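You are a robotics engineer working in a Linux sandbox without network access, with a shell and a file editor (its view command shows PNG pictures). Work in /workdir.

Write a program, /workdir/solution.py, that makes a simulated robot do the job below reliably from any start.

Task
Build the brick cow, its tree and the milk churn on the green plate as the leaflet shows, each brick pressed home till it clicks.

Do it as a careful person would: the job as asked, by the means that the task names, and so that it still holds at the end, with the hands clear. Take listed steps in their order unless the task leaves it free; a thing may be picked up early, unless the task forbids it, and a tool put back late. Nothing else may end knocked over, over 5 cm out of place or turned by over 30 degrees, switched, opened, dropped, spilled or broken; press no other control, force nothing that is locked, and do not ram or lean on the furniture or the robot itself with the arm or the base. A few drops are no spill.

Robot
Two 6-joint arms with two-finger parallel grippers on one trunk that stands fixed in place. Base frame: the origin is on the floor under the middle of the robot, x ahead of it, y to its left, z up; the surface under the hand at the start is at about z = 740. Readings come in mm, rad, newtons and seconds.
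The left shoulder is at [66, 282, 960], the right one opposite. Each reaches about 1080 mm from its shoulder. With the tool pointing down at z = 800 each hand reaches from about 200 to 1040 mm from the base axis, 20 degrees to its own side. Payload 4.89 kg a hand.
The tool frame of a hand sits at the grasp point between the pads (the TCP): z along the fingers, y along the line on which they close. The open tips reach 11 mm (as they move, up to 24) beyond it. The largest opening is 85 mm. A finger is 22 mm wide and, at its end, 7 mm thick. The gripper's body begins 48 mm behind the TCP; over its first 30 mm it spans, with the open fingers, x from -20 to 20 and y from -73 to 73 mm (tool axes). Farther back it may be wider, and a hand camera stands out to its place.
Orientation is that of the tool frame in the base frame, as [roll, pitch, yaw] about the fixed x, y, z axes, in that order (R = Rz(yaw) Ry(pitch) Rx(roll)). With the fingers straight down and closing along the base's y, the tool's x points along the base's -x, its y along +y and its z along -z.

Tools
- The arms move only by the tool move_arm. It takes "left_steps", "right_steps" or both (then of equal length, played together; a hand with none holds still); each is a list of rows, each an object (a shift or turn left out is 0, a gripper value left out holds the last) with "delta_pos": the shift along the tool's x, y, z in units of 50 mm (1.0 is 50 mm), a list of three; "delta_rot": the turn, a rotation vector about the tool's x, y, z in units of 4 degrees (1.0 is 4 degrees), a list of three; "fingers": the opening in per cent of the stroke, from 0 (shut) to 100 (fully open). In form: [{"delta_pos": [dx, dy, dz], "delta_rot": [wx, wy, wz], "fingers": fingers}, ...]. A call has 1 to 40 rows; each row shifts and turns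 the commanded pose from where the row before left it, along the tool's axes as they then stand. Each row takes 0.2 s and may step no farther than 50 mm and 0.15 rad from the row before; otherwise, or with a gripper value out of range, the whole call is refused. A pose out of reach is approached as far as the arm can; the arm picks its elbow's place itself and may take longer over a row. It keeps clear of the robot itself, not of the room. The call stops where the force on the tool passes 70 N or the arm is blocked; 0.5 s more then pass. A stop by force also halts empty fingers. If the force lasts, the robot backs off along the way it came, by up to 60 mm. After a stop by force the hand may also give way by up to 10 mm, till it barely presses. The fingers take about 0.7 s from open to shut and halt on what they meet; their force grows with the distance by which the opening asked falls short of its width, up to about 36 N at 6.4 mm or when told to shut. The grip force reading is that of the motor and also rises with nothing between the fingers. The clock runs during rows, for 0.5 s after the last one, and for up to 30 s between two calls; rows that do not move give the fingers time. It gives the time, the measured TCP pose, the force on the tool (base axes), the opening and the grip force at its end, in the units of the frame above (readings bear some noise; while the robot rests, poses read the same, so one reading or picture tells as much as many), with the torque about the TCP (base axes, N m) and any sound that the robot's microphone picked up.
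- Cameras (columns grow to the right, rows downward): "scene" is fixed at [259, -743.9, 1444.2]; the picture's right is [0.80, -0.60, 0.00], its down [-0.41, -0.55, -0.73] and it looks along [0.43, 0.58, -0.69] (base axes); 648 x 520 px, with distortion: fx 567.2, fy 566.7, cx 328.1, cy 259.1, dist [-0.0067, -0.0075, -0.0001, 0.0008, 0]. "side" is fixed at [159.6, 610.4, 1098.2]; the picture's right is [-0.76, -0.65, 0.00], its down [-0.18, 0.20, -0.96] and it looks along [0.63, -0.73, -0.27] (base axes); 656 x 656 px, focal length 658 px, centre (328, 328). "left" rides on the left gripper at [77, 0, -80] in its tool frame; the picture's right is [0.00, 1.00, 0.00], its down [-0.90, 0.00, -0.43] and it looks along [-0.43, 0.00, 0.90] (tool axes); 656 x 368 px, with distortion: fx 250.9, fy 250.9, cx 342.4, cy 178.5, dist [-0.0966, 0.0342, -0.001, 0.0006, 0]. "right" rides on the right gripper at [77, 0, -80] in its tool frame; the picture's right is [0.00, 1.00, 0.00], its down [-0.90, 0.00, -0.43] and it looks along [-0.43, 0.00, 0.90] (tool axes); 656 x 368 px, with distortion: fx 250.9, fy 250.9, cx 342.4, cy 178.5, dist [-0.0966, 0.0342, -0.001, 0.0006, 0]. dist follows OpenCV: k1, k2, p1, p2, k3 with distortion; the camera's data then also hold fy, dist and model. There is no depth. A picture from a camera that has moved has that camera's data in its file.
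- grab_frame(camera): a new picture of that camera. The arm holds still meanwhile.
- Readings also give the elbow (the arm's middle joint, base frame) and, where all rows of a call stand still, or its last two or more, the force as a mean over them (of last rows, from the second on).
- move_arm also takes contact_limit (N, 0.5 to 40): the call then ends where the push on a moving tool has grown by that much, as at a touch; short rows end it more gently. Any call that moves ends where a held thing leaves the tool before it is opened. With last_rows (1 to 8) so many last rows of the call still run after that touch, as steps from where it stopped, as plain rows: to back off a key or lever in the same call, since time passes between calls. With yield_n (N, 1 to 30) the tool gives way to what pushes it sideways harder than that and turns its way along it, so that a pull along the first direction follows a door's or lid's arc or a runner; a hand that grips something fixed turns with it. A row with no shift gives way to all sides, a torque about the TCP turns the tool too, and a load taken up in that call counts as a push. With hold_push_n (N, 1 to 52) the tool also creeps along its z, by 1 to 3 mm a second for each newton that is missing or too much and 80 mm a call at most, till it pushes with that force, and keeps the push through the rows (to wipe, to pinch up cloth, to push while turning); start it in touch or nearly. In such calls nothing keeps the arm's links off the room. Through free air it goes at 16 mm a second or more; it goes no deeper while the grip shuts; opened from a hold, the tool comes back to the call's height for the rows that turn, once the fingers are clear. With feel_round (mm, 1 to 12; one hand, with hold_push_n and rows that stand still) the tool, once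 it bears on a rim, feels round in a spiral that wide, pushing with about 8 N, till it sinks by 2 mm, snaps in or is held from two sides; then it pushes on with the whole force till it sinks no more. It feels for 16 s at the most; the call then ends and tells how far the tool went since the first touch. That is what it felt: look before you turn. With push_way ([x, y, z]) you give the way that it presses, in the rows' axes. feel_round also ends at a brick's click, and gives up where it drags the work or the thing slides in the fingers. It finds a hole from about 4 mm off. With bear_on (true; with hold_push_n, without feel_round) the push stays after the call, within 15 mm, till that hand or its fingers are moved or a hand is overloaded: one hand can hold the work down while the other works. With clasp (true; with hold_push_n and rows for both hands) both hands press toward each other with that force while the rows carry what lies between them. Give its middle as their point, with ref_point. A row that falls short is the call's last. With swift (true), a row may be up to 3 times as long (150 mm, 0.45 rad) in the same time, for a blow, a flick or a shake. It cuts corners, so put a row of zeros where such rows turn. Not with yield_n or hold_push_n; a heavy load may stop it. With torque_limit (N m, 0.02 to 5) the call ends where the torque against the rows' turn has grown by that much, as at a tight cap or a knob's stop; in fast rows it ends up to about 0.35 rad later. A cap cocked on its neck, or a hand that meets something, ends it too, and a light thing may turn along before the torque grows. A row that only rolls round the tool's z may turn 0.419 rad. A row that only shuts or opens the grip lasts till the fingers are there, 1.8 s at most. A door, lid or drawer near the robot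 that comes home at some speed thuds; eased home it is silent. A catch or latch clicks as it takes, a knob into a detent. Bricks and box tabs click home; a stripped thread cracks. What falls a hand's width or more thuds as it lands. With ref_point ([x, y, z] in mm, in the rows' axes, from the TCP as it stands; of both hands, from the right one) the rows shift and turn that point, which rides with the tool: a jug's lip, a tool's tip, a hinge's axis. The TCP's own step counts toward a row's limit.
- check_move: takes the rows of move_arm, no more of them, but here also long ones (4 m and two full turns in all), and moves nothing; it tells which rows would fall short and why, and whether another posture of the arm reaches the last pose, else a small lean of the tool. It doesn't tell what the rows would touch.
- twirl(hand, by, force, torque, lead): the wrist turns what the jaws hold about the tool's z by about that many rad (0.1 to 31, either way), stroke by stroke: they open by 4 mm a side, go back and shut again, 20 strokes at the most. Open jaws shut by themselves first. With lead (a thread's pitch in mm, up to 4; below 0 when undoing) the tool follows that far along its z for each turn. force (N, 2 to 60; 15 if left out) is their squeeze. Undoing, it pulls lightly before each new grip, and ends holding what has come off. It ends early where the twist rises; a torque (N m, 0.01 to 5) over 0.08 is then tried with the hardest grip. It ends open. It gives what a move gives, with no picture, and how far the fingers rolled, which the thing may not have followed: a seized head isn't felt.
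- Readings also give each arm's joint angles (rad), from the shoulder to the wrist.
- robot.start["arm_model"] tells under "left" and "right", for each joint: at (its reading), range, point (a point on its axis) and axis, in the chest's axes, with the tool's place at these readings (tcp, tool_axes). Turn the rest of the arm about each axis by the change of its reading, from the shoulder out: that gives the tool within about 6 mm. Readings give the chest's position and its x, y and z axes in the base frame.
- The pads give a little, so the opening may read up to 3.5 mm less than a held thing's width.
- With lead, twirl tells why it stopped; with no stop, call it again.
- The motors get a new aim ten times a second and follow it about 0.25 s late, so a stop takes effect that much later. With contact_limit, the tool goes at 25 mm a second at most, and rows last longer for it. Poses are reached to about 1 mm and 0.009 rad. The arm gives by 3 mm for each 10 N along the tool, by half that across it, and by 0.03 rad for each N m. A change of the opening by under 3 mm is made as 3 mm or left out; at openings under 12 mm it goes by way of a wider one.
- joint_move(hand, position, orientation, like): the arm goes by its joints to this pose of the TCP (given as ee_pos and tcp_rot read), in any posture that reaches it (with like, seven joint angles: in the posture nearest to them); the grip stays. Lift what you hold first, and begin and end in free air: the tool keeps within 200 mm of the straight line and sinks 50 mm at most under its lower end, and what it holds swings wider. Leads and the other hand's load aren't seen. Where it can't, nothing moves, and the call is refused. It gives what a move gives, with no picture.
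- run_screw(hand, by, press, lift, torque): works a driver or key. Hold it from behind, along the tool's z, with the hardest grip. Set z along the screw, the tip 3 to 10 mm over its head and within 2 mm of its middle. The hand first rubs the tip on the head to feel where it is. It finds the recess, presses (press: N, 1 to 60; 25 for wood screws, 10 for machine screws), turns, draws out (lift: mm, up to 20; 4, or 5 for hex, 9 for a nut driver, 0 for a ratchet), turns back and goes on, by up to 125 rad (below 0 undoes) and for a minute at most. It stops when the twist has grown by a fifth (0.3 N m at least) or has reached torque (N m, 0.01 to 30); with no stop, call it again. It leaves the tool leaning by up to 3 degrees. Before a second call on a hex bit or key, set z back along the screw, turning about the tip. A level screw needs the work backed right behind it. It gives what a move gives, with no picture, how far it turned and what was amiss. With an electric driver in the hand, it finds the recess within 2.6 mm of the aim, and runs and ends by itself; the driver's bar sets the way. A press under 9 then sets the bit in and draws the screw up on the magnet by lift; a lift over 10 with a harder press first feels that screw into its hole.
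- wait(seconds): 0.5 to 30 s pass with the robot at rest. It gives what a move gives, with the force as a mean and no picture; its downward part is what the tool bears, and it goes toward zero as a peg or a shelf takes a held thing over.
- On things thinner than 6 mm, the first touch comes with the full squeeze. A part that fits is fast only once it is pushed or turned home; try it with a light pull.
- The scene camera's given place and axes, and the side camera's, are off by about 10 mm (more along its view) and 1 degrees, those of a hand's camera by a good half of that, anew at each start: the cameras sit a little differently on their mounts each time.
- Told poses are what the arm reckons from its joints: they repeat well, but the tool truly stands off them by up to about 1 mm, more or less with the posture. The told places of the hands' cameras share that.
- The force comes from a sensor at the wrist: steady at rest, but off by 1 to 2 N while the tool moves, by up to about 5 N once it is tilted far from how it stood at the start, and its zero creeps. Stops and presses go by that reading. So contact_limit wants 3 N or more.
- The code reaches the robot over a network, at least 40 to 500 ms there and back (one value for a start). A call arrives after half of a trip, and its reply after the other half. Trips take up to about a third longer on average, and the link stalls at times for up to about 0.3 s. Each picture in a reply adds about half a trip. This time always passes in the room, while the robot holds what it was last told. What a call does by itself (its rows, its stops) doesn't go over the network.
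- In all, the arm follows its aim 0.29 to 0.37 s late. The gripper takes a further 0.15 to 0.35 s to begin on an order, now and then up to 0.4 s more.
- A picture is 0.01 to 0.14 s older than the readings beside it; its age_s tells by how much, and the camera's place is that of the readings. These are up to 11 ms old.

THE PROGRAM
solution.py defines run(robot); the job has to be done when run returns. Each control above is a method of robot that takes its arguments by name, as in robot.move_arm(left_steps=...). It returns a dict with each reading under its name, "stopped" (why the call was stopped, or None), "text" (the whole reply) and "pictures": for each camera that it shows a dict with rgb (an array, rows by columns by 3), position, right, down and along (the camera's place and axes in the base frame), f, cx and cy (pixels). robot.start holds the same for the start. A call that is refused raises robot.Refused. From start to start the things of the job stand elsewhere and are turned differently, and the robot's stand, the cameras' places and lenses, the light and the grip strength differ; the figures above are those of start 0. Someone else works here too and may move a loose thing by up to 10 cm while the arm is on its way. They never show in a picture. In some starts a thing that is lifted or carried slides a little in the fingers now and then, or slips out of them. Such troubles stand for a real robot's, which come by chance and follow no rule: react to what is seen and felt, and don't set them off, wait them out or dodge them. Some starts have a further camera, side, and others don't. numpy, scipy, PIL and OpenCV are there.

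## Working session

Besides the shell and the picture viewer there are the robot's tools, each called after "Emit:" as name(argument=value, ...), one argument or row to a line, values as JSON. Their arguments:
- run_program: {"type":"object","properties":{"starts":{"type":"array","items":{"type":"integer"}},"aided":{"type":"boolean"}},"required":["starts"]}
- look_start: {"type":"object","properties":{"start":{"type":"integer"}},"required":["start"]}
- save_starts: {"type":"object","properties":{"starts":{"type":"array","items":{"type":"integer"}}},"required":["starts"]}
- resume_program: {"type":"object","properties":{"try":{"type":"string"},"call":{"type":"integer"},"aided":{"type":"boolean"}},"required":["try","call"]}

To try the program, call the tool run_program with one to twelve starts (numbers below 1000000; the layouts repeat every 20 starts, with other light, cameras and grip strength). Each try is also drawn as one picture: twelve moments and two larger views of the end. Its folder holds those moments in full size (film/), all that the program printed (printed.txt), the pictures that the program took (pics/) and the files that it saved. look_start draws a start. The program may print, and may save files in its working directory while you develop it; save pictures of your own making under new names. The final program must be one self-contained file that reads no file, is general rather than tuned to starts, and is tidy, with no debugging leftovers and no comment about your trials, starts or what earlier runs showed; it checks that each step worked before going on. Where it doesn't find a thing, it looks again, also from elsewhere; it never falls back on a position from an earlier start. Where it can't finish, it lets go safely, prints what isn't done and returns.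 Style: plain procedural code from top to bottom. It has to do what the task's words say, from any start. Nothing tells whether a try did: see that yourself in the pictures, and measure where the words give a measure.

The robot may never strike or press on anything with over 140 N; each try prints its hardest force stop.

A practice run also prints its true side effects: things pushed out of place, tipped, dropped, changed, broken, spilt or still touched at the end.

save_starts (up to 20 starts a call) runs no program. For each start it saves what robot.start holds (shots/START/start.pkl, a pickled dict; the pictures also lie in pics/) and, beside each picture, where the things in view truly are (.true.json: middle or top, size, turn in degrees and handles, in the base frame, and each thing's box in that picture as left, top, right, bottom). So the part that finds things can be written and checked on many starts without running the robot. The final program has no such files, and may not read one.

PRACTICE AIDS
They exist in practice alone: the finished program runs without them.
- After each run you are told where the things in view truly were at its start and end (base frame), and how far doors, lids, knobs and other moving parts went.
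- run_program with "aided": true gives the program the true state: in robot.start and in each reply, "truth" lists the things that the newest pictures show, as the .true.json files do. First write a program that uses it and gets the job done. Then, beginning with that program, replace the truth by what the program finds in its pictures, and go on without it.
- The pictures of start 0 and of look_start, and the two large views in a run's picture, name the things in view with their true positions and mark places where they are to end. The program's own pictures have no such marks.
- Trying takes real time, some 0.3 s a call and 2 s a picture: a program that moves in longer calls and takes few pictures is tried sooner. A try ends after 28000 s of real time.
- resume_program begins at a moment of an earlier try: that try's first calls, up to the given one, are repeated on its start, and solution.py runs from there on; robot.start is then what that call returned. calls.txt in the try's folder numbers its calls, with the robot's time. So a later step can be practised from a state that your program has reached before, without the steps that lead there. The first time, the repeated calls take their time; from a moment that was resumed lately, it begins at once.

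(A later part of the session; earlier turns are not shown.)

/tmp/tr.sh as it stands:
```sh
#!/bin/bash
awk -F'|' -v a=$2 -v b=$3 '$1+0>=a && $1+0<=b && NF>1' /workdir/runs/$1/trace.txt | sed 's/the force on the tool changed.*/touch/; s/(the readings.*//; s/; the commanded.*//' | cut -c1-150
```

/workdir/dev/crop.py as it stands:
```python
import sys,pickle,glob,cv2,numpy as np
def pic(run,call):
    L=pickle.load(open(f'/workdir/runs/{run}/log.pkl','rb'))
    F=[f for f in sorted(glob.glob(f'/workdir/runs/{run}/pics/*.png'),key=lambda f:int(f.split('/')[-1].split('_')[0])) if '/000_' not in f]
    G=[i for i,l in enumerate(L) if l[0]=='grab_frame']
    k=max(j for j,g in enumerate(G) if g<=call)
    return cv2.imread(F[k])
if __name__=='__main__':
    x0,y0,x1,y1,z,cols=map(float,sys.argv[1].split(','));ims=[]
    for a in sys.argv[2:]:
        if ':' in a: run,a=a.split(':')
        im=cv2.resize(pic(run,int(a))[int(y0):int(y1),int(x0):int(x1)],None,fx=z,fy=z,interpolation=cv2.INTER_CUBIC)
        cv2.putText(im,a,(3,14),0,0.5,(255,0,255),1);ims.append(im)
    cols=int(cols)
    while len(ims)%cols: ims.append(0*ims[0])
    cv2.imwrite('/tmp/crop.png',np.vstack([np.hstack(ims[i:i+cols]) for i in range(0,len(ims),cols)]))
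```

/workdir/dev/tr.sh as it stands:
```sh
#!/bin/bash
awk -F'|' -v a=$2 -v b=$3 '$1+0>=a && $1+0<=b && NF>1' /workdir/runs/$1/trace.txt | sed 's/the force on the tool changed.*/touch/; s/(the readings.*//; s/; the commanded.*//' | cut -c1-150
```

Emit:
run_program(
  starts=[12,13,14,15,16,17,18,19,21,26,31,36],
)

```text
start 12: the program ran to its end; ended at 809 s after 549 calls; force stops 0; side effects: none; picture: runs/017_start12/film.png
truly, at the start (base frame, mm): green base plate middle [688.0, -80.0, 745.0], turned -89.0 degrees; black two-by-two brick middle [769.0, 397.0, 752.0], turned 104.0 degrees; black two-by-two brick middle [503.0, -387.0, 752.0], turned -20.0 degrees; white two-by-two brick middle [527.0, -20.0, 752.0], turned -143.0 degrees; white two-by-two brick middle [498.0, 266.0, 752.0], turned -115.0 degrees; white two-by-six brick middle [587.0, 309.0, 752.0], turned -135.0 degrees; brown two-by-two brick middle [565.0, 190.0, 752.0], turned 11.0 degrees; white two-by-two brick middle [751.0, 139.0, 752.0], turned 79.0 degrees; brown two-by-three brick middle [651.0, 172.0, 752.0], turned -46.0 degrees; white two-by-four building plate middle [553.0, 109.0, 745.0], turned 66.0 degrees; red two-by-three brick middle [682.0, 73.0, 752.0], turned -68.0 degrees; white two-by-four brick middle [612.0, -440.0, 752.0], turned 171.0 degrees; brown two-by-four brick middle [502.0, 450.0, 752.0], turned -85.0 degrees; pink two-by-two sloped brick middle [523.0, -309.0, 752.0], turned 172.0 degrees; yellow round brick middle [617.0, -260.0, 752.0], turned 50.0 degrees; yellow round brick middle [661.0, -253.0, 752.0], turned 142.0 degrees
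truly, at the end (base frame, mm): green base plate middle [689.0, -78.0, 745.0], turned -90.0 degrees; black two-by-two brick middle [722.0, -94.0, 758.0], turned 90.0 degrees; black two-by-two brick middle [722.0, -158.0, 758.0], turned 0.0 degrees; white two-by-two brick middle [722.0, -94.0, 777.0], turned -90.0 degrees; white two-by-two brick middle [722.0, -126.0, 816.0], turned -89.0 degrees; white two-by-six brick middle [722.0, -126.0, 797.0], turned 90.0 degrees; brown two-by-two brick middle [722.0, -158.0, 816.0], turned 0.0 degrees; white two-by-two brick middle [722.0, -158.0, 777.0], turned 90.0 degrees; brown two-by-three brick middle [722.0, -86.0, 816.0], turned 91.0 degrees; white two-by-four building plate middle [722.0, -142.0, 829.0], turned 90.0 degrees; red two-by-three brick middle [722.0, -86.0, 835.0], turned -89.0 degrees; white two-by-four brick middle [722.0, -78.0, 854.0], turned -90.0 degrees; brown two-by-four brick middle [722.0, -94.0, 873.0], turned -180.0 degrees; pink two-by-two sloped brick middle [722.0, -62.0, 874.0], turned 90.0 degrees; yellow round brick middle [698.0, -86.0, 893.0], turned 64.0 degrees; yellow round brick middle [746.0, -86.0, 893.0], turned 155.0 degrees
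487|723 !no click lime 4x4 plate
498|736 !no click from above lime 4x4 plate
The cow, the tree and the churn are built.
calls 550 real s 575

start 13: the program ran to its end; ended at 792 s after 552 calls; force stops 0; side effects: none; picture: runs/017_start13/film.png
truly, at the start (base frame, mm): green base plate middle [724.0, -218.0, 745.0], turned -7.0 degrees; black two-by-two brick middle [514.0, 86.0, 752.0], turned 32.0 degrees; black two-by-two brick middle [781.0, -106.0, 752.0], turned -148.0 degrees; white two-by-two brick middle [543.0, -370.0, 752.0], turned -45.0 degrees; white two-by-two brick middle [621.0, 198.0, 752.0], turned 24.0 degrees; white two-by-six brick middle [686.0, 11.0, 752.0], turned -138.0 degrees; brown two-by-two brick middle [557.0, -11.0, 752.0], turned 137.0 degrees; white two-by-two brick middle [623.0, 129.0, 752.0], turned -22.0 degrees; brown two-by-three brick middle [574.0, -177.0, 752.0], turned 22.0 degrees; white two-by-four building plate middle [710.0, 199.0, 745.0], turned -105.0 degrees; red two-by-three brick middle [568.0, -90.0, 752.0], turned 127.0 degrees; white two-by-four brick middle [834.0, -500.0, 752.0], turned -164.0 degrees; brown two-by-four brick middle [816.0, 164.0, 752.0], turned 53.0 degrees; pink two-by-two sloped brick middle [606.0, -650.0, 752.0], turned -87.0 degrees; yellow round brick middle [670.0, -331.0, 752.0], turned -119.0 degrees; yellow round brick middle [517.0, -248.0, 752.0], turned 63.0 degrees
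truly, at the end (base frame, mm): green base plate middle [720.0, -216.0, 745.0], turned -7.0 degrees; black two-by-two brick middle [804.0, -194.0, 758.0], turned -7.0 degrees; black two-by-two brick middle [740.0, -187.0, 758.0], turned 173.0 degrees; white two-by-two brick middle [740.0, -187.0, 777.0], turned -7.0 degrees; white two-by-two brick middle [804.0, -194.0, 777.0], turned -7.0 degrees; white two-by-six brick middle [772.0, -190.0, 797.0], turned 173.0 degrees; brown two-by-two brick middle [804.0, -194.0, 816.0], turned 83.0 degrees; white two-by-two brick middle [772.0, -190.0, 816.0], turned -97.0 degrees; brown two-by-three brick middle [732.0, -186.0, 816.0], turned -7.0 degrees; white two-by-four building plate middle [788.0, -192.0, 829.0], turned 173.0 degrees; red two-by-three brick middle [732.0, -185.0, 835.0], turned 173.0 degrees; white two-by-four brick middle [725.0, -184.0, 854.0], turned 173.0 degrees; brown two-by-four brick middle [741.0, -186.0, 873.0], turned 83.0 degrees; pink two-by-two sloped brick middle [709.0, -182.0, 874.0], turned 173.0 degrees; yellow round brick middle [730.0, -209.0, 893.0], turned -100.0 degrees; yellow round brick middle [736.0, -161.0, 893.0], turned 87.0 degrees
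186|263 !search white 2x6 [685.00 11.00]
The cow, the tree and the churn are built.
calls 553 real s 563

start 14: the program ran to its end; ended at 825 s after 550 calls; force stops 0; side effects: none; picture: runs/017_start14/film.png
truly, at the start (base frame, mm): green base plate middle [545.0, -100.0, 745.0], turned -174.0 degrees; black two-by-two brick middle [671.0, 230.0, 752.0], turned 113.0 degrees; black two-by-two brick middle [513.0, 75.0, 752.0], turned 76.0 degrees; white two-by-two brick middle [551.0, -319.0, 752.0], turned 172.0 degrees; white two-by-two brick middle [519.0, 372.0, 752.0], turned 96.0 degrees; white two-by-six brick middle [678.0, 81.0, 752.0], turned 14.0 degrees; brown two-by-two brick middle [570.0, 240.0, 752.0], turned 172.0 degrees; white two-by-two brick middle [482.0, 429.0, 752.0], turned -10.0 degrees; brown two-by-three brick middle [498.0, 231.0, 752.0], turned -162.0 degrees; white two-by-four building plate middle [426.0, 89.0, 745.0], turned 15.0 degrees; red two-by-three brick middle [585.0, 66.0, 752.0], turned -59.0 degrees; white two-by-four brick middle [457.0, -281.0, 752.0], turned -153.0 degrees; brown two-by-four brick middle [739.0, 218.0, 752.0], turned 78.0 degrees; pink two-by-two sloped brick middle [464.0, -487.0, 752.0], turned 105.0 degrees; yellow round brick middle [700.0, -305.0, 752.0], turned -95.0 degrees; yellow round brick middle [524.0, -496.0, 752.0], turned -155.0 degrees
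truly, at the end (base frame, mm): green base plate middle [546.0, -102.0, 745.0], turned -173.0 degrees; black two-by-two brick middle [558.0, -68.0, 758.0], turned 97.0 degrees; black two-by-two brick middle [621.0, -61.0, 758.0], turned 7.0 degrees; white two-by-two brick middle [590.0, -65.0, 816.0], turned -173.0 degrees; white two-by-two brick middle [622.0, -61.0, 777.0], turned 97.0 degrees; white two-by-six brick middle [590.0, -65.0, 797.0], turned 7.0 degrees; brown two-by-two brick middle [622.0, -61.0, 816.0], turned -173.0 degrees; white two-by-two brick middle [558.0, -68.0, 777.0], turned 7.0 degrees; brown two-by-three brick middle [550.0, -69.0, 816.0], turned -173.0 degrees; white two-by-four building plate middle [606.0, -63.0, 829.0], turned 7.0 degrees; red two-by-three brick middle [550.0, -69.0, 835.0], turned -173.0 degrees; white two-by-four brick middle [542.0, -70.0, 854.0], turned -173.0 degrees; brown two-by-four brick middle [558.0, -68.0, 873.0], turned -83.0 degrees; pink two-by-two sloped brick middle [526.0, -72.0, 873.0], turned -173.0 degrees; yellow round brick middle [547.0, -45.0, 893.0], turned -67.0 degrees; yellow round brick middle [553.0, -93.0, 893.0], turned -110.0 degrees
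83|125 !search black 2x2 [513.00 75.00]
358|524 !no click brown 2x4
The cow, the tree and the churn are built.
calls 551 real s 589

start 15: the program ran to its end; ended at 929 s after 564 calls; force stops 0; side effects: none; picture: runs/017_start15/film.png
truly, at the start (base frame, mm): green base plate middle [690.0, -174.0, 745.0], turned -84.0 degrees; black two-by-two brick middle [805.0, -125.0, 752.0], turned -70.0 degrees; black two-by-two brick middle [592.0, -384.0, 752.0], turned -35.0 degrees; white two-by-two brick middle [753.0, -387.0, 752.0], turned -24.0 degrees; white two-by-two brick middle [853.0, 20.0, 752.0], turned 24.0 degrees; white two-by-six brick middle [732.0, 32.0, 752.0], turned 79.0 degrees; brown two-by-two brick middle [814.0, 141.0, 752.0], turned 142.0 degrees; white two-by-two brick middle [866.0, 338.0, 752.0], turned 70.0 degrees; brown two-by-three brick middle [625.0, -33.0, 752.0], turned 161.0 degrees; white two-by-four building plate middle [624.0, 171.0, 745.0], turned -170.0 degrees; red two-by-three brick middle [577.0, -96.0, 752.0], turned 4.0 degrees; white two-by-four brick middle [570.0, -188.0, 752.0], turned -91.0 degrees; brown two-by-four brick middle [633.0, 282.0, 752.0], turned -131.0 degrees; pink two-by-two sloped brick middle [844.0, -277.0, 752.0], turned 89.0 degrees; yellow round brick middle [782.0, -338.0, 752.0], turned -19.0 degrees; yellow round brick middle [562.0, -478.0, 752.0], turned -66.0 degrees
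truly, at the end (base frame, mm): green base plate middle [690.0, -171.0, 745.0], turned -84.0 degrees; black two-by-two brick middle [650.0, -95.0, 758.0], turned -84.0 degrees; black two-by-two brick middle [656.0, -159.0, 758.0], turned 6.0 degrees; white two-by-two brick middle [650.0, -95.0, 777.0], turned 6.0 degrees; white two-by-two brick middle [653.0, -127.0, 816.0], turned -84.0 degrees; white two-by-six brick middle [653.0, -127.0, 797.0], turned 96.0 degrees; brown two-by-two brick middle [650.0, -95.0, 816.0], turned -174.0 degrees; white two-by-two brick middle [656.0, -159.0, 777.0], turned 96.0 degrees; brown two-by-three brick middle [657.0, -167.0, 816.0], turned 96.0 degrees; white two-by-four building plate middle [652.0, -111.0, 829.0], turned 96.0 degrees; red two-by-three brick middle [658.0, -167.0, 835.0], turned -84.0 degrees; white two-by-four brick middle [658.0, -175.0, 854.0], turned 96.0 degrees; brown two-by-four brick middle [657.0, -159.0, 873.0], turned -174.0 degrees; pink two-by-two sloped brick middle [660.0, -191.0, 873.0], turned -84.0 degrees; yellow round brick middle [634.0, -169.0, 893.0], turned -13.0 degrees; yellow round brick middle [682.0, -165.0, 892.0], turned -54.0 degrees
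83|137 !search black 2x2 [805.00 -124.00]
192|309 !dropped white 2x6
192|309 !search white 2x6 [693.20 -73.60]
275|439 !put back brown 2x3
The cow, the tree and the churn are built.
calls 565 real s 608

start 16: the program ran to its end; ended at 819 s after 572 calls; force stops 0; side effects: none; picture: runs/017_start16/film.png
truly, at the start (base frame, mm): green base plate middle [644.0, -161.0, 745.0], turned -89.0 degrees; black two-by-two brick middle [774.0, 269.0, 752.0], turned 8.0 degrees; black two-by-two brick middle [679.0, -22.0, 752.0], turned 180.0 degrees; white two-by-two brick middle [644.0, -350.0, 752.0], turned 175.0 degrees; white two-by-two brick middle [712.0, 250.0, 752.0], turned 166.0 degrees; white two-by-six brick middle [721.0, 150.0, 752.0], turned 18.0 degrees; brown two-by-two brick middle [580.0, 56.0, 752.0], turned -146.0 degrees; white two-by-two brick middle [762.0, -87.0, 752.0], turned 28.0 degrees; brown two-by-three brick middle [665.0, 38.0, 752.0], turned -173.0 degrees; white two-by-four building plate middle [529.0, 258.0, 745.0], turned -116.0 degrees; red two-by-three brick middle [758.0, -171.0, 752.0], turned 143.0 degrees; white two-by-four brick middle [576.0, -305.0, 752.0], turned -168.0 degrees; brown two-by-four brick middle [847.0, 306.0, 752.0], turned 175.0 degrees; pink two-by-two sloped brick middle [783.0, -293.0, 752.0], turned -2.0 degrees; yellow round brick middle [836.0, -346.0, 752.0], turned 50.0 degrees; yellow round brick middle [524.0, -14.0, 752.0], turned 171.0 degrees
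truly, at the end (base frame, mm): green base plate middle [642.0, -158.0, 745.0], turned -88.0 degrees; black two-by-two brick middle [609.0, -143.0, 758.0], turned 2.0 degrees; black two-by-two brick middle [607.0, -79.0, 758.0], turned -178.0 degrees; white two-by-two brick middle [608.0, -111.0, 816.0], turned -88.0 degrees; white two-by-two brick middle [607.0, -79.0, 777.0], turned -178.0 degrees; white two-by-six brick middle [608.0, -111.0, 797.0], turned -88.0 degrees; brown two-by-two brick middle [607.0, -79.0, 816.0], turned -88.0 degrees; white two-by-two brick middle [609.0, -143.0, 777.0], turned 92.0 degrees; brown two-by-three brick middle [610.0, -151.0, 816.0], turned -88.0 degrees; white two-by-four building plate middle [608.0, -95.0, 829.0], turned -88.0 degrees; red two-by-three brick middle [610.0, -151.0, 835.0], turned -88.0 degrees; white two-by-four brick middle [611.0, -159.0, 854.0], turned -88.0 degrees; brown two-by-four brick middle [611.0, -143.0, 873.0], turned -178.0 degrees; pink two-by-two sloped brick middle [612.0, -175.0, 873.0], turned -88.0 degrees; yellow round brick middle [587.0, -152.0, 893.0], turned 44.0 degrees; yellow round brick middle [635.0, -150.0, 892.0], turned 131.0 degrees
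149|212 !put back white 2x2
323|451 !put back white 2x4
441|617 !no click yellow round
441|617 !put back yellow round
The cow, the tree and the churn are built.
calls 573 real s 579

start 17: the program ran to its end; ended at 837 s after 505 calls; force stops 0; side effects: none; picture: runs/017_start17/film.png
truly, at the start (base frame, mm): green base plate middle [553.0, -174.0, 745.0], turned -4.0 degrees; black two-by-two brick middle [643.0, 246.0, 752.0], turned -4.0 degrees; black two-by-two brick middle [540.0, -424.0, 752.0], turned -29.0 degrees; white two-by-two brick middle [478.0, -455.0, 752.0], turned 96.0 degrees; white two-by-two brick middle [554.0, -51.0, 752.0], turned -163.0 degrees; white two-by-six brick middle [429.0, 128.0, 752.0], turned -90.0 degrees; brown two-by-two brick middle [646.0, 90.0, 752.0], turned 152.0 degrees; white two-by-two brick middle [550.0, 10.0, 752.0], turned -149.0 degrees; brown two-by-three brick middle [473.0, 32.0, 752.0], turned -113.0 degrees; white two-by-four building plate middle [497.0, 214.0, 745.0], turned -8.0 degrees; red two-by-three brick middle [651.0, 4.0, 752.0], turned -178.0 degrees; white two-by-four brick middle [648.0, -305.0, 752.0], turned 159.0 degrees; brown two-by-four brick middle [569.0, 100.0, 752.0], turned 58.0 degrees; pink two-by-two sloped brick middle [599.0, -661.0, 752.0], turned 155.0 degrees; yellow round brick middle [514.0, -287.0, 752.0], turned -56.0 degrees; yellow round brick middle [707.0, -482.0, 752.0], turned 137.0 degrees
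truly, at the end (base frame, mm): green base plate middle [551.0, -173.0, 745.0], turned -4.0 degrees; black two-by-two brick middle [570.0, -143.0, 758.0], turned -4.0 degrees; black two-by-two brick middle [634.0, -148.0, 758.0], turned -4.0 degrees; white two-by-two brick middle [602.0, -145.0, 816.0], turned 86.0 degrees; white two-by-two brick middle [570.0, -143.0, 777.0], turned -94.0 degrees; white two-by-six brick middle [602.0, -145.0, 797.0], turned -4.0 degrees; brown two-by-two brick middle [634.0, -148.0, 816.0], turned 176.0 degrees; white two-by-two brick middle [634.0, -148.0, 777.0], turned -94.0 degrees; brown two-by-three brick middle [562.0, -142.0, 816.0], turned 176.0 degrees; white two-by-four building plate middle [618.0, -146.0, 829.0], turned -4.0 degrees; red two-by-three brick middle [562.0, -142.0, 835.0], turned 176.0 degrees; white two-by-four brick middle [554.0, -141.0, 854.0], turned 176.0 degrees; brown two-by-four brick middle [570.0, -142.0, 873.0], turned 85.0 degrees; pink two-by-two sloped brick middle [538.0, -140.0, 873.0], turned 176.0 degrees; yellow round brick middle [560.0, -166.0, 893.0], turned -18.0 degrees; yellow round brick middle [564.0, -118.0, 893.0], turned 176.0 degrees
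The cow, the tree and the churn are built.
calls 506 real s 552

start 18: the program ran to its end; ended at 862 s after 569 calls; force stops 0; side effects: none; picture: runs/017_start18/film.png
truly, at the start (base frame, mm): green base plate middle [709.0, -160.0, 745.0], turned -87.0 degrees; black two-by-two brick middle [594.0, 240.0, 752.0], turned 82.0 degrees; black two-by-two brick middle [906.0, -334.0, 752.0], turned 124.0 degrees; white two-by-two brick middle [721.0, -294.0, 752.0], turned -4.0 degrees; white two-by-two brick middle [612.0, 139.0, 752.0], turned 163.0 degrees; white two-by-six brick middle [790.0, 223.0, 752.0], turned 169.0 degrees; brown two-by-two brick middle [715.0, 140.0, 752.0], turned -38.0 degrees; white two-by-two brick middle [631.0, 8.0, 752.0], turned -17.0 degrees; brown two-by-three brick middle [908.0, -9.0, 752.0], turned -108.0 degrees; white two-by-four building plate middle [787.0, 43.0, 745.0], turned -156.0 degrees; red two-by-three brick middle [593.0, -75.0, 752.0], turned -119.0 degrees; white two-by-four brick middle [679.0, -460.0, 752.0], turned -47.0 degrees; brown two-by-four brick middle [684.0, 15.0, 752.0], turned -91.0 degrees; pink two-by-two sloped brick middle [644.0, -304.0, 752.0], turned -174.0 degrees; yellow round brick middle [616.0, -355.0, 752.0], turned 55.0 degrees; yellow round brick middle [715.0, -338.0, 752.0], turned -144.0 degrees
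truly, at the end (base frame, mm): green base plate middle [708.0, -158.0, 745.0], turned -87.0 degrees; black two-by-two brick middle [676.0, -144.0, 758.0], turned 3.0 degrees; black two-by-two brick middle [672.0, -80.0, 758.0], turned 93.0 degrees; white two-by-two brick middle [673.0, -80.0, 777.0], turned 3.0 degrees; white two-by-two brick middle [676.0, -144.0, 777.0], turned 93.0 degrees; white two-by-six brick middle [674.0, -112.0, 797.0], turned 93.0 degrees; brown two-by-two brick middle [673.0, -80.0, 816.0], turned 3.0 degrees; white two-by-two brick middle [674.0, -112.0, 816.0], turned -87.0 degrees; brown two-by-three brick middle [676.0, -152.0, 816.0], turned 93.0 degrees; white two-by-four building plate middle [674.0, -96.0, 829.0], turned -87.0 degrees; red two-by-three brick middle [677.0, -152.0, 835.0], turned -87.0 degrees; white two-by-four brick middle [677.0, -160.0, 854.0], turned 93.0 degrees; brown two-by-four brick middle [676.0, -144.0, 873.0], turned -177.0 degrees; pink two-by-two sloped brick middle [678.0, -176.0, 873.0], turned -87.0 degrees; yellow round brick middle [653.0, -153.0, 893.0], turned 66.0 degrees; yellow round brick middle [701.0, -151.0, 892.0], turned -128.0 degrees
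337|512 !dropped pink slope
337|512 !search pink slope [651.90 -258.70]
459|697 !dropped brown round
459|697 !search brown round [748.00 -87.60]
499|757 !put back lime 4x4 plate
535|817 !dropped lime 2x2
535|817 !search lime 2x2 [771.50 -260.90]
The cow, the tree and the churn are built.
calls 570 real s 589

start 19: the program ran to its end; ended at 893 s after 548 calls; force stops 0; side effects: none; picture: runs/017_start19/film.png
truly, at the start (base frame, mm): green base plate middle [504.0, 26.0, 745.0], turned -1.0 degrees; black two-by-two brick middle [656.0, 133.0, 752.0], turned -105.0 degrees; black two-by-two brick middle [559.0, -203.0, 752.0], turned 172.0 degrees; white two-by-two brick middle [682.0, -294.0, 752.0], turned -87.0 degrees; white two-by-two brick middle [511.0, 426.0, 752.0], turned 124.0 degrees; white two-by-six brick middle [760.0, 89.0, 752.0], turned -123.0 degrees; brown two-by-two brick middle [553.0, 227.0, 752.0], turned 5.0 degrees; white two-by-two brick middle [530.0, 294.0, 752.0], turned -42.0 degrees; brown two-by-three brick middle [544.0, 148.0, 752.0], turned -43.0 degrees; white two-by-four building plate middle [713.0, -79.0, 745.0], turned 42.0 degrees; red two-by-three brick middle [607.0, -118.0, 752.0], turned 162.0 degrees; white two-by-four brick middle [481.0, -91.0, 752.0], turned -89.0 degrees; brown two-by-four brick middle [768.0, 222.0, 752.0], turned -48.0 degrees; pink two-by-two sloped brick middle [528.0, -344.0, 752.0], turned -125.0 degrees; yellow round brick middle [495.0, -163.0, 752.0], turned -151.0 degrees; yellow round brick middle [526.0, -397.0, 752.0], turned 3.0 degrees
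truly, at the end (base frame, mm): green base plate middle [502.0, 23.0, 745.0], turned -1.0 degrees; black two-by-two brick middle [519.0, 54.0, 758.0], turned 179.0 degrees; black two-by-two brick middle [582.0, 53.0, 758.0], turned 179.0 degrees; white two-by-two brick middle [583.0, 53.0, 777.0], turned -91.0 degrees; white two-by-two brick middle [519.0, 55.0, 777.0], turned 89.0 degrees; white two-by-six brick middle [551.0, 54.0, 797.0], turned 179.0 degrees; brown two-by-two brick middle [583.0, 53.0, 816.0], turned -1.0 degrees; white two-by-two brick middle [551.0, 54.0, 816.0], turned -1.0 degrees; brown two-by-three brick middle [511.0, 55.0, 816.0], turned -1.0 degrees; white two-by-four building plate middle [567.0, 53.0, 829.0], turned -1.0 degrees; red two-by-three brick middle [511.0, 55.0, 835.0], turned 179.0 degrees; white two-by-four brick middle [503.0, 55.0, 854.0], turned -1.0 degrees; brown two-by-four brick middle [519.0, 54.0, 873.0], turned -91.0 degrees; pink two-by-two sloped brick middle [487.0, 55.0, 873.0], turned 179.0 degrees; yellow round brick middle [510.0, 31.0, 893.0], turned -152.0 degrees; yellow round brick middle [511.0, 79.0, 893.0], turned 54.0 degrees
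381|603 !no click yellow round
381|603 !put back yellow round
The cow, the tree and the churn are built.
calls 549 real s 593

start 21: the program ran to its end; ended at 882 s after 605 calls; force stops 0; side effects: none; picture: runs/017_start21/film.png
truly, at the start (base frame, mm): green base plate middle [757.0, -238.0, 745.0], turned -7.0 degrees; black two-by-two brick middle [842.0, 182.0, 752.0], turned 177.0 degrees; black two-by-two brick middle [734.0, -591.0, 752.0], turned -116.0 degrees; white two-by-two brick middle [608.0, -173.0, 752.0], turned 91.0 degrees; white two-by-two brick middle [547.0, 126.0, 752.0], turned -177.0 degrees; white two-by-six brick middle [687.0, 190.0, 752.0], turned -93.0 degrees; brown two-by-two brick middle [566.0, 208.0, 752.0], turned 122.0 degrees; white two-by-two brick middle [819.0, 80.0, 752.0], turned -118.0 degrees; brown two-by-three brick middle [541.0, -53.0, 752.0], turned -41.0 degrees; white two-by-four building plate middle [523.0, -156.0, 745.0], turned -87.0 degrees; red two-by-three brick middle [694.0, 41.0, 752.0], turned -20.0 degrees; white two-by-four brick middle [538.0, -470.0, 752.0], turned -89.0 degrees; brown two-by-four brick middle [616.0, 381.0, 752.0], turned -73.0 degrees; pink two-by-two sloped brick middle [516.0, -379.0, 752.0], turned -148.0 degrees; yellow round brick middle [717.0, -347.0, 752.0], turned 152.0 degrees; yellow round brick middle [683.0, -365.0, 752.0], turned 88.0 degrees
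truly, at the end (base frame, mm): green base plate middle [760.0, -239.0, 745.0], turned -7.0 degrees; black two-by-two brick middle [780.0, -209.0, 758.0], turned 173.0 degrees; black two-by-two brick middle [843.0, -218.0, 758.0], turned -98.0 degrees; white two-by-two brick middle [843.0, -218.0, 777.0], turned 82.0 degrees; white two-by-two brick middle [780.0, -209.0, 777.0], turned 173.0 degrees; white two-by-six brick middle [811.0, -213.0, 797.0], turned 173.0 degrees; brown two-by-two brick middle [843.0, -217.0, 816.0], turned 83.0 degrees; white two-by-two brick middle [811.0, -213.0, 816.0], turned 173.0 degrees; brown two-by-three brick middle [772.0, -208.0, 816.0], turned -8.0 degrees; white two-by-four building plate middle [827.0, -215.0, 829.0], turned 173.0 degrees; red two-by-three brick middle [772.0, -208.0, 835.0], turned -8.0 degrees; white two-by-four brick middle [764.0, -207.0, 854.0], turned -7.0 degrees; brown two-by-four brick middle [780.0, -209.0, 873.0], turned 83.0 degrees; pink two-by-two sloped brick middle [748.0, -205.0, 873.0], turned 172.0 degrees; yellow round brick middle [775.0, -184.0, 893.0], turned -169.0 degrees; yellow round brick middle [768.0, -232.0, 893.0], turned 101.0 degrees
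111|163 !put back black 2x2
250|367 !dropped white 2x2
250|367 !search white 2x2 [828.20 -59.60]
536|783 !put back lime 4x4 plate
571|840 !dropped lime 2x2
571|840 !search lime 2x2 [746.00 -425.80]
The cow, the tree and the churn are built.
calls 606 real s 591

start 26: the program ran to its end; ended at 808 s after 551 calls; force stops 0; side effects: none; picture: runs/017_start26/film.png
truly, at the start (base frame, mm): green base plate middle [580.0, -152.0, 745.0], turned -89.0 degrees; black two-by-two brick middle [603.0, 363.0, 752.0], turned 40.0 degrees; black two-by-two brick middle [688.0, -230.0, 752.0], turned 75.0 degrees; white two-by-two brick middle [423.0, -235.0, 752.0], turned -179.0 degrees; white two-by-two brick middle [577.0, 49.0, 752.0], turned -60.0 degrees; white two-by-six brick middle [667.0, 229.0, 752.0], turned 3.0 degrees; brown two-by-two brick middle [603.0, -15.0, 752.0], turned -138.0 degrees; white two-by-two brick middle [503.0, 214.0, 752.0], turned -2.0 degrees; brown two-by-three brick middle [505.0, 116.0, 752.0], turned 12.0 degrees; white two-by-four building plate middle [456.0, 320.0, 745.0], turned -83.0 degrees; red two-by-three brick middle [502.0, -14.0, 752.0], turned -98.0 degrees; white two-by-four brick middle [471.0, -382.0, 752.0], turned 27.0 degrees; brown two-by-four brick middle [417.0, -69.0, 752.0], turned -85.0 degrees; pink two-by-two sloped brick middle [512.0, -535.0, 752.0], turned 122.0 degrees; yellow round brick middle [683.0, -316.0, 752.0], turned 174.0 degrees; yellow round brick middle [429.0, -137.0, 752.0], turned 32.0 degrees
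truly, at the end (base frame, mm): green base plate middle [578.0, -155.0, 745.0], turned -89.0 degrees; black two-by-two brick middle [610.0, -170.0, 758.0], turned 1.0 degrees; black two-by-two brick middle [611.0, -234.0, 758.0], turned 91.0 degrees; white two-by-two brick middle [611.0, -202.0, 816.0], turned -179.0 degrees; white two-by-two brick middle [610.0, -170.0, 777.0], turned 1.0 degrees; white two-by-six brick middle [611.0, -202.0, 797.0], turned -89.0 degrees; brown two-by-two brick middle [611.0, -234.0, 816.0], turned -89.0 degrees; white two-by-two brick middle [611.0, -234.0, 777.0], turned 1.0 degrees; brown two-by-three brick middle [610.0, -162.0, 816.0], turned -89.0 degrees; white two-by-four building plate middle [611.0, -218.0, 829.0], turned -89.0 degrees; red two-by-three brick middle [611.0, -162.0, 835.0], turned -89.0 degrees; white two-by-four brick middle [611.0, -154.0, 854.0], turned 91.0 degrees; brown two-by-four brick middle [611.0, -170.0, 873.0], turned -179.0 degrees; pink two-by-two sloped brick middle [610.0, -138.0, 874.0], turned 91.0 degrees; yellow round brick middle [635.0, -162.0, 893.0], turned 171.0 degrees; yellow round brick middle [587.0, -163.0, 893.0], turned 50.0 degrees
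520|759 !no click lime 4x4 plate
The cow, the tree and the churn are built.
calls 552 real s 552

start 31: the program ran to its end; ended at 568 s after 384 calls; force stops 0; side effects: none; picture: runs/017_start31/film.png
truly, at the start (base frame, mm): green base plate middle [586.0, -73.0, 745.0], turned -87.0 degrees; black two-by-two brick middle [453.0, -99.0, 752.0], turned -77.0 degrees; black two-by-two brick middle [752.0, 23.0, 752.0], turned -99.0 degrees; white two-by-two brick middle [670.0, -301.0, 752.0], turned 119.0 degrees; white two-by-two brick middle [508.0, 126.0, 752.0], turned -102.0 degrees; white two-by-six brick middle [537.0, 248.0, 752.0], turned -81.0 degrees; brown two-by-two brick middle [551.0, 391.0, 752.0], turned 20.0 degrees; white two-by-two brick middle [488.0, 461.0, 752.0], turned -66.0 degrees; brown two-by-three brick middle [468.0, 239.0, 752.0], turned 143.0 degrees; white two-by-four building plate middle [681.0, 111.0, 745.0], turned 11.0 degrees; red two-by-three brick middle [845.0, 190.0, 752.0], turned -50.0 degrees; white two-by-four brick middle [508.0, -543.0, 752.0], turned 87.0 degrees; brown two-by-four brick middle [815.0, 282.0, 752.0], turned 173.0 degrees; pink two-by-two sloped brick middle [581.0, -352.0, 752.0], turned -74.0 degrees; yellow round brick middle [693.0, -151.0, 752.0], turned 107.0 degrees; yellow round brick middle [714.0, -402.0, 752.0], turned 31.0 degrees
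truly, at the end (base frame, mm): green base plate middle [585.0, -72.0, 745.0], turned -87.0 degrees; black two-by-two brick middle [621.0, -151.0, 758.0], turned -87.0 degrees; black two-by-two brick middle [617.0, -87.0, 758.0], turned -87.0 degrees; white two-by-two brick middle [621.0, -151.0, 777.0], turned 93.0 degrees; white two-by-two brick middle [605.0, -9.0, 762.0], turned -151.0 degrees; white two-by-six brick middle [619.0, -119.0, 797.0], turned -87.0 degrees; brown two-by-two brick middle [621.0, -151.0, 816.0], turned 3.0 degrees; white two-by-two brick middle [618.0, -87.0, 777.0], turned -87.0 degrees; brown two-by-three brick middle [468.0, 239.0, 752.0], turned 143.0 degrees; white two-by-four building plate middle [681.0, 111.0, 745.0], turned 11.0 degrees; red two-by-three brick middle [845.0, 190.0, 752.0], turned -50.0 degrees; white two-by-four brick middle [508.0, -543.0, 752.0], turned 87.0 degrees; brown two-by-four brick middle [815.0, 282.0, 752.0], turned 173.0 degrees; pink two-by-two sloped brick middle [581.0, -352.0, 752.0], turned -74.0 degrees; yellow round brick middle [693.0, -151.0, 752.0], turned 107.0 degrees; yellow round brick middle [714.0, -402.0, 752.0], turned 31.0 degrees
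170|255 !dropped white 2x2
170|255 !search white 2x2 [638.40 -56.60]
236|359 !put back brown 2x2
266|410 !no plan white 2x2
266|410 !search white 2x2 [585.13 -73.23]
Not done: white 2x2, brown 2x3, red 2x3, white 2x4 plate, white 2x4, brown 2x4, pink slope, yellow round, yellow round, brown round, grey round, brown round, lime 4x4 plate, lime 2x2
calls 385 real s 431

start 36: the program ran to its end; ended at 904 s after 526 calls; force stops 0; side effects: none; picture: runs/017_start36/film.png
truly, at the start (base frame, mm): green base plate middle [644.0, -161.0, 745.0], turned -89.0 degrees; black two-by-two brick middle [774.0, 269.0, 752.0], turned 8.0 degrees; black two-by-two brick middle [679.0, -22.0, 752.0], turned 180.0 degrees; white two-by-two brick middle [644.0, -350.0, 752.0], turned 175.0 degrees; white two-by-two brick middle [712.0, 250.0, 752.0], turned 166.0 degrees; white two-by-six brick middle [721.0, 150.0, 752.0], turned 18.0 degrees; brown two-by-two brick middle [580.0, 56.0, 752.0], turned -146.0 degrees; white two-by-two brick middle [762.0, -87.0, 752.0], turned 28.0 degrees; brown two-by-three brick middle [665.0, 38.0, 752.0], turned -173.0 degrees; white two-by-four building plate middle [529.0, 258.0, 745.0], turned -116.0 degrees; red two-by-three brick middle [758.0, -171.0, 752.0], turned 143.0 degrees; white two-by-four brick middle [576.0, -305.0, 752.0], turned -168.0 degrees; brown two-by-four brick middle [847.0, 306.0, 752.0], turned 175.0 degrees; pink two-by-two sloped brick middle [783.0, -293.0, 752.0], turned -2.0 degrees; yellow round brick middle [836.0, -346.0, 752.0], turned 50.0 degrees; yellow round brick middle [524.0, -14.0, 752.0], turned 171.0 degrees
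truly, at the end (base frame, mm): green base plate middle [644.0, -161.0, 745.0], turned -88.0 degrees; black two-by-two brick middle [612.0, -145.0, 758.0], turned -88.0 degrees; black two-by-two brick middle [610.0, -81.0, 758.0], turned -178.0 degrees; white two-by-two brick middle [611.0, -114.0, 816.0], turned -88.0 degrees; white two-by-two brick middle [610.0, -82.0, 777.0], turned -178.0 degrees; white two-by-six brick middle [611.0, -114.0, 797.0], turned -88.0 degrees; brown two-by-two brick middle [610.0, -82.0, 816.0], turned -88.0 degrees; white two-by-two brick middle [612.0, -146.0, 777.0], turned 92.0 degrees; brown two-by-three brick middle [612.0, -154.0, 816.0], turned -88.0 degrees; white two-by-four building plate middle [611.0, -98.0, 829.0], turned -88.0 degrees; red two-by-three brick middle [612.0, -154.0, 835.0], turned -88.0 degrees; white two-by-four brick middle [613.0, -161.0, 854.0], turned -88.0 degrees; brown two-by-four brick middle [612.0, -145.0, 873.0], turned -178.0 degrees; pink two-by-two sloped brick middle [613.0, -177.0, 874.0], turned -88.0 degrees; yellow round brick middle [589.0, -154.0, 893.0], turned 52.0 degrees; yellow round brick middle [637.0, -153.0, 892.0], turned 164.0 degrees
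222|373 !no click white 2x2
239|402 !put back brown 2x3
The cow, the tree and the churn are built.
calls 527 real s 592
```

```bash
cd /workdir && cp -r src dev/src_017; grep -H "pop\|thud\|left the tool" runs/017_*/trace.txt | cut -c1-130; echo; for s in 12 13 14 15 16 17 18 19 21 26 31 36; do echo S$s; awk '/PLAN 12 pink/{p=1} /PLAN 13/{p=0} p' runs/017_start$s/trace.txt | grep -E "press" | tail -2 | cut -c1-120; done; grep -h " rim" runs/017_*/trace.txt | awk '{print $3}' | sort -n | uniq -c
```

```text
runs/017_start15/trace.txt:190|306 reply None stopped in row 7 (left hand): the held thing left the tool; the commanded p
runs/017_start18/trace.txt:335|509 reply thud stopped in row 11 (right hand): the held thing left the tool; the commanded
runs/017_start18/trace.txt:457|694 reply None stopped in row 17 (right hand): the held thing left the tool; the commanded
runs/017_start18/trace.txt:533|814 reply None stopped in row 16 (right hand): the held thing left the tool; the commanded
runs/017_start21/trace.txt:248|363 reply thud stopped in row 10 (right hand): the held thing left the tool; the commanded
runs/017_start21/trace.txt:569|837 reply None stopped in row 4 (right hand): the held thing left the tool; the commanded 
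runs/017_start31/trace.txt:168|252 reply None stopped in row 12 (right hand): the held thing left the tool; the commanded

S12
358|524  press 10.00 h 2.40 F 11.10 side [1.93 2.68] xy [0.22 -0.44]
359|525  press 12.00 h -0.00 F 10.20 side [2.81 1.07] xy [-0.18 -0.34]
S13
388|547  press 10.00 h 2.57 F 11.00 side [3.43 1.45] xy [-0.76 -0.27]
389|548  press 12.00 h 0.17 F 8.40 side [2.68 -0.87] xy [-0.95 0.31]
S14
387|568  press 10.00 h 0.87 F 8.10 side [1.51 0.84] xy [-1.36 -0.41]
388|569  press 12.00 h 0.27 F 11.90 side [2.39 1.44] xy [-1.19 -0.73]
S15
409|671  press 10.00 h 1.36 F 9.70 side [2.03 -1.81] xy [-0.44 0.08]
410|672  press 12.00 h -0.04 F 10.40 side [2.04 -1.71] xy [-0.33 0.17]
S16
399|559  press 12.00 h -0.46 F 9.90 side [3.36 -0.53] xy [-0.66 0.71]
400|560  press 14.00 h -1.06 F 14.40 side [3.33 -1.17] xy [-0.87 0.42]
S17
354|576  press 10.00 h 2.12 F 10.50 side [2.98 0.78] xy [-0.56 -0.32]
355|577  press 12.00 h -0.38 F 10.10 side [3.22 0.19] xy [-1.17 -0.38]
S18
366|550  press 14.00 h -0.38 F 14.70 side [3.55 -2.02] xy [-0.44 0.88]
367|551  press 16.00 h -0.48 F 19.50 side [2.81 -3.21] xy [-0.33 1.08]
S19
361|568  press 10.00 h 2.03 F 11.50 side [3.84 0.80] xy [-0.54 -0.39]
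362|569  press 12.00 h -0.57 F 10.40 side [4.04 0.90] xy [-1.15 -0.61]
S21
417|607  press 10.00 h 2.55 F 10.00 side [3.32 -0.50] xy [-0.71 0.06]
418|608  press 12.00 h 0.35 F 10.30 side [2.80 -0.36] xy [-1.11 -0.01]
S26
371|537  press 10.00 h 1.98 F 10.00 side [2.24 1.40] xy [0.10 0.23]
372|538  press 12.00 h -0.42 F 9.40 side [2.65 1.89] xy [-0.11 -0.18]
S31
S36
373|633  press 10.00 h 1.91 F 9.90 side [3.58 -1.14] xy [-0.34 0.44]
374|634  press 12.00 h -0.59 F 9.80 side [3.08 -1.03] xy [-0.65 0.36]
    229 0
```

```bash
cd /workdir && echo S12; dev/tr.sh 017_start12 465 520 | cut -c1-120; echo S26; dev/tr.sh 017_start26 497 530| cut -c1-120; echo; grep -H -B2 "put back" runs/017_*/trace.txt | grep -v "put back" | cut -c6-140
```

```text
S12
466|692 PLAN 18 lime 4x4 plate left direct 0.05 at [549.00 -208.00] grasp [0.00 0.00 -90.01] tilt 0.00
469|696 sight lime 4x4 plate scan 0.78 fit 0.98 moved [0.80 -0.12 0.75 -1.17]
473|702 gripped 63.60 36.40 off [0.22 -0.33 -0.39 -0.01 -0.06 -0.10] seen [-0.12 0.02 0.06] 0.99 free [-0.31 0.29 -0.18]
476|709 held dx 0.03 [-0.01 -0.04] 0.94 free [-0.31 0.30 -0.22]
476|709 plate [0.63 0.43 0.10 0.00 -0.08 0.21] scan 0.32 0.32 fit 0.87
476|709 rim 0
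476|709 seat [-0.15 0.15 0.01] 0.82
479|713 hover [-0.28 -0.03 7.29 -0.29 0.25 0.17] 0.31 0.00
480|714  press 6.00 h 3.44 F 5.70 side [0.41 0.88] xy [-0.40 0.16]
481|715  press 8.00 h 3.44 F 8.50 side [0.41 1.27] xy [-0.41 0.06]
482|716  press 10.00 h 3.44 F 12.60 side [1.32 2.36] xy [-0.51 0.06]
483|718  press 12.00 h 3.34 F 16.80 side [1.43 3.24] xy [-0.51 -0.04]
484|719  press 14.00 h 3.14 F 20.60 side [1.94 4.03] xy [-0.61 -0.24]
487|723 !no click lime 4x4 plate
491|728  press 6.00 h 3.79 F 5.90 side [0.71 0.98] xy [0.24 -0.04]
492|729  press 8.00 h 3.69 F 10.50 side [1.62 2.06] xy [0.14 -0.04]
493|731  press 10.00 h 3.69 F 14.40 side [2.23 3.55] xy [0.14 -0.14]
494|732  press 12.00 h 3.59 F 18.70 side [3.04 4.43] xy [0.04 -0.24]
495|733  press 14.00 h 3.59 F 22.30 side [3.44 5.22] xy [0.04 -0.34]
496|734  press 16.00 h 3.59 F 24.90 side [3.55 5.61] xy [-0.07 -0.44]
498|736 !no click from above lime 4x4 plate
498|736 PLAN 18 lime 4x4 plate left direct 0.04 at [656.94 -14.17] grasp [0.00 0.00 -90.01] tilt 0.00
501|740 sight lime 4x4 plate scan 0.87 fit 0.90 moved [-0.28 0.60 -0.65 0.06]
505|746 gripped 63.60 37.30 off [-0.17 -0.44 0.25 0.02 0.06 -0.05] seen [0.08 0.06 0.14] 0.92 free [0.00 0.12 -0.09]
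508|751 held dx -0.01 [-0.00 -0.00] 0.95 free [-0.02 0.11 -0.01]
508|751 plate [-0.16 -0.17 0.24 -0.04 -0.08 0.01] scan 0.32 0.32 fit 0.86
508|751 rim 0
508|751 seat [-0.16 0.01 0.04] 0.85
511|754 hover [0.20 -0.17 7.24 -0.08 -0.23 0.16] 0.30 0.00
512|756  press 6.00 h 2.52 F 4.40 side [0.51 0.68] xy [-0.06 -0.14]
513|757  press 8.00 h 2.22 F 8.20 side [1.33 1.76] xy [-0.06 -0.24]
514|758  press 10.00 h 2.02 F 10.40 side [1.63 2.36] xy [-0.06 -0.24]
515|759 reply click None
515|759  press 12.00 h -0.58 F 9.60 side [1.33 2.46] xy [-0.06 -0.33]
518|763 PLAN 19 lime 2x2 left direct 0.41 at [565.00 -95.00] grasp [0.00 0.00 -90.01] tilt 0.00
S26
499|728 sight lime 4x4 plate scan 0.84 fit 0.96 moved [0.08 -0.16 0.34 0.76]
503|734 gripped 63.60 24.30 off [0.98 -0.18 0.05 0.12 -0.09 0.15] seen [0.51 0.05 -0.07] 0.99 free [0.33 0.24 -0.05]
506|742 held dx -0.02 [-0.01 -0.02] 0.95 free [0.30 0.23 -0.09]
506|742 plate [-0.33 0.93 0.03 -0.03 -0.03 0.23] scan 0.30 0.30 fit 0.83
506|742 rim 0
506|742 seat [-0.31 -0.33 0.04] 0.82
509|746 hover [0.41 0.42 7.42 0.22 0.18 0.06] 0.60 0.00
511|748 hover [-0.00 -0.55 7.01 -0.30 -0.10 0.12] 0.57 0.00
513|751 hover [-0.20 -0.07 7.22 0.22 0.18 0.12] 0.23 0.00
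514|752  press 6.00 h 3.61 F 6.00 side [-0.39 0.80] xy [0.13 -0.12]
515|753  press 8.00 h 3.61 F 12.20 side [-1.07 2.29] xy [0.13 -0.12]
516|754  press 10.00 h 3.41 F 17.00 side [-1.65 3.89] xy [0.23 -0.22]
517|755  press 12.00 h 2.91 F 19.40 side [-2.25 4.30] xy [0.12 -0.42]
520|759 !no click lime 4x4 plate
524|765  press 6.00 h 3.88 F 7.40 side [-0.68 1.60] xy [0.10 -0.20]
525|766  press 8.00 h 3.88 F 12.80 side [-1.47 2.70] xy [0.09 -0.30]
526|767 reply click None
526|767  press 10.00 h -0.02 F 8.30 side [-0.20 0.29] xy [0.19 -0.39]
528|769 PLAN 19 lime 2x2 right direct 0.35 at [666.00 -506.00] grasp [0.00 0.00 -90.01] tilt 0.00

017_start15/trace.txt-272|433 gripped 31.70 40.20 off [0.16 -0.08 0.30 0.11 -0.18 0.11] seen [0.56 0.15 0.02] 0.99 free [0.78 -0.19 -0.
017_start15/trace.txt-275|439 held dx -1.18 [0.17 0.06] 0.49 free [1.61 -2.98 2.29]

017_start16/trace.txt-146|207 gripped 31.60 29.60 off [-0.20 0.23 0.66 0.03 0.21 0.21] seen [-0.05 -0.09 -0.08] 0.96 free [0.68 -0.72 -
017_start16/trace.txt-149|212 held dx -0.96 [-0.05 -0.00] 0.77 free [1.74 -2.85 -0.54]

017_start16/trace.txt-320|446 gripped 31.60 29.60 off [0.26 0.29 0.56 0.01 0.15 0.16] seen [0.26 0.01 -0.12] 1.00 free [0.19 0.14 -0.09
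017_start16/trace.txt-323|451 held dx -2.43 [0.10 -0.14] 0.68 free [0.26 -1.66 -3.33]

017_start16/trace.txt-440|616  press 10.00 h 2.80 F 10.70 side [1.19 0.06] xy [-0.03 1.13]
017_start16/trace.txt-441|617 !no click yellow round

017_start18/trace.txt-496|752 gripped 63.60 27.70 off [-0.11 0.64 -0.49 0.16 0.06 0.00] seen [0.15 -0.15 0.03] 0.99 free [0.08 0.06 0.1
017_start18/trace.txt-499|757 held dx -1.17 [-0.01 0.01] 0.83 free [0.16 -1.60 -0.14]

017_start19/trace.txt-380|602  press 10.00 h 3.26 F 12.10 side [2.15 -0.43] xy [-0.27 -0.51]
017_start19/trace.txt-381|603 !no click yellow round

017_start21/trace.txt-108|157 gripped 31.60 26.80 off [0.06 0.17 -0.29 -0.04 0.16 -0.25] seen [0.43 0.17 0.00] 0.86 free [0.09 0.38 -0.
017_start21/trace.txt-111|163 held dx 0.81 [0.08 0.01] 0.40 free [-0.36 -0.56 4.50]

017_start21/trace.txt-533|775 gripped 63.60 26.70 off [-0.12 0.20 -0.22 -0.10 0.04 0.07] seen [0.11 0.14 -0.09] 0.98 free [0.15 -0.02 -
017_start21/trace.txt-536|783 held dx -0.83 [0.02 -0.01] 0.85 free [0.07 -0.91 -0.08]

017_start31/trace.txt-233|351 gripped 31.60 20.90 off [-0.48 -0.52 -0.02 -0.01 0.06 0.04] seen [0.15 -0.03 -0.08] 0.95 free [0.24 0.10 
017_start31/trace.txt-236|359 held dx -2.03 [0.09 -0.04] 0.47 free [2.52 -4.14 -6.08]

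017_start36/trace.txt-236|395 gripped 31.70 34.00 off [0.64 -0.48 -0.08 -0.26 -0.28 0.18] seen [0.40 -0.03 -0.24] 0.84 free [0.22 0.46 
017_start36/trace.txt-239|402 held dx -1.15 [0.19 0.08] 0.71 free [0.53 -0.73 -2.18]
```

```bash
cd /workdir
head -c 900 shots/0/pics/000_right.true.json; echo; dev/tr.sh 017_start31 160 200 | cut -c1-140; python3 dev/crop.py 0,0,656,368,0.8,3 017_start31:172 174 176 178 180 182
```

```text
{"time_s": 0.0, "things": [{"name": "green base plate", "centre": [662.0, -116.0, 745.0], "size": [192.0, 128.0, 11.0], "yaw": 34.0, "tilt": 0, "foot_top_z": [740.0, 751.0], "box": [353, 67, 466, 195]}, {"name": "black two-by-two brick", "centre": [726.0, 323.0, 752.0], "size": [32.0, 32.0, 23.0], "yaw": -10.0, "tilt": 0, "foot_top_z": [740.0, 763.0], "box": [612, 161, 648, 182]}, {"name": "black two-by-two brick", "centre": [663.0, -407.0, 752.0], "size": [32.0, 32.0, 23.0], "yaw": -46.0, "tilt": 0, "foot_top_z": [740.0, 763.0], "box": [233, 125, 261, 153]}, {"name": "white two-by-two brick", "centre": [694.0, -486.0, 752.0], "size": [32.0, 32.0, 23.0], "yaw": 137.0, "tilt": 0, "foot_top_z": [740.0, 763.0], "box": [194, 143, 222, 169]}, {"name": "white two-by-two brick", "centre": [917.0, 185.0, 752.0], "size": [32.0, 32.0, 23.0], "yaw": 135.0, "tilt": 0, "foot_top_z": [740.0, 763.0], "
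160|237 PLAN 3 white 2x2 right direct 0.35 at [508.00 126.00] grasp [0.00 0.00 0.00] tilt 0.00
162|241 sight white 2x2 scan 0.88 fit 1.00 moved [0.58 0.87 -0.18 1.09]
166|247 gripped 31.60 21.00 off [0.12 0.09 0.30 -0.06 -0.01 -0.18] seen [0.07 0.13 0.02] 0.96 free [0.62 -0.40 -0.86]
168|252 reply None stopped in row 12 (right hand): the held thing left the tool
170|255 !dropped white 2x2
170|255 !search white 2x2 [638.40 -56.60]
182|267 stock 13 17 of 17 strays []
182|267 PLAN 3 white 2x2 left direct 0.63 at [488.00 461.00] grasp [0.00 0.00 0.00] tilt 0.00
185|275 sight white 2x2 scan 0.85 fit 0.99 moved [0.22 0.37 0.27 -1.51]
189|281 gripped 31.60 20.80 off [0.21 -0.20 -0.15 -0.21 0.05 -0.16] seen [0.17 0.01 -0.04] 0.97 free [0.42 -0.09 -0.72]
192|289 held dx -0.01 [0.03 -0.10] 0.82 free [1.11 -0.82 -0.89]
192|289 plate [-0.90 0.48 0.67 0.10 0.07 0.10] scan 0.34 0.34 fit 0.91
192|289 rim 0
192|289 seat [-0.05 0.03 -0.02] 0.87
195|293 hover [0.32 0.53 7.25 0.06 0.01 0.16] 0.66 0.00
197|296 hover [0.44 0.33 7.05 0.06 -0.05 0.11] 0.57 0.00
199|298 hover [-0.25 -0.03 7.35 0.06 -0.10 0.16] 0.28 0.00
200|300  press 6.00 h 5.67 F 10.10 side [1.99 2.03] xy [-0.04 -0.16]
```

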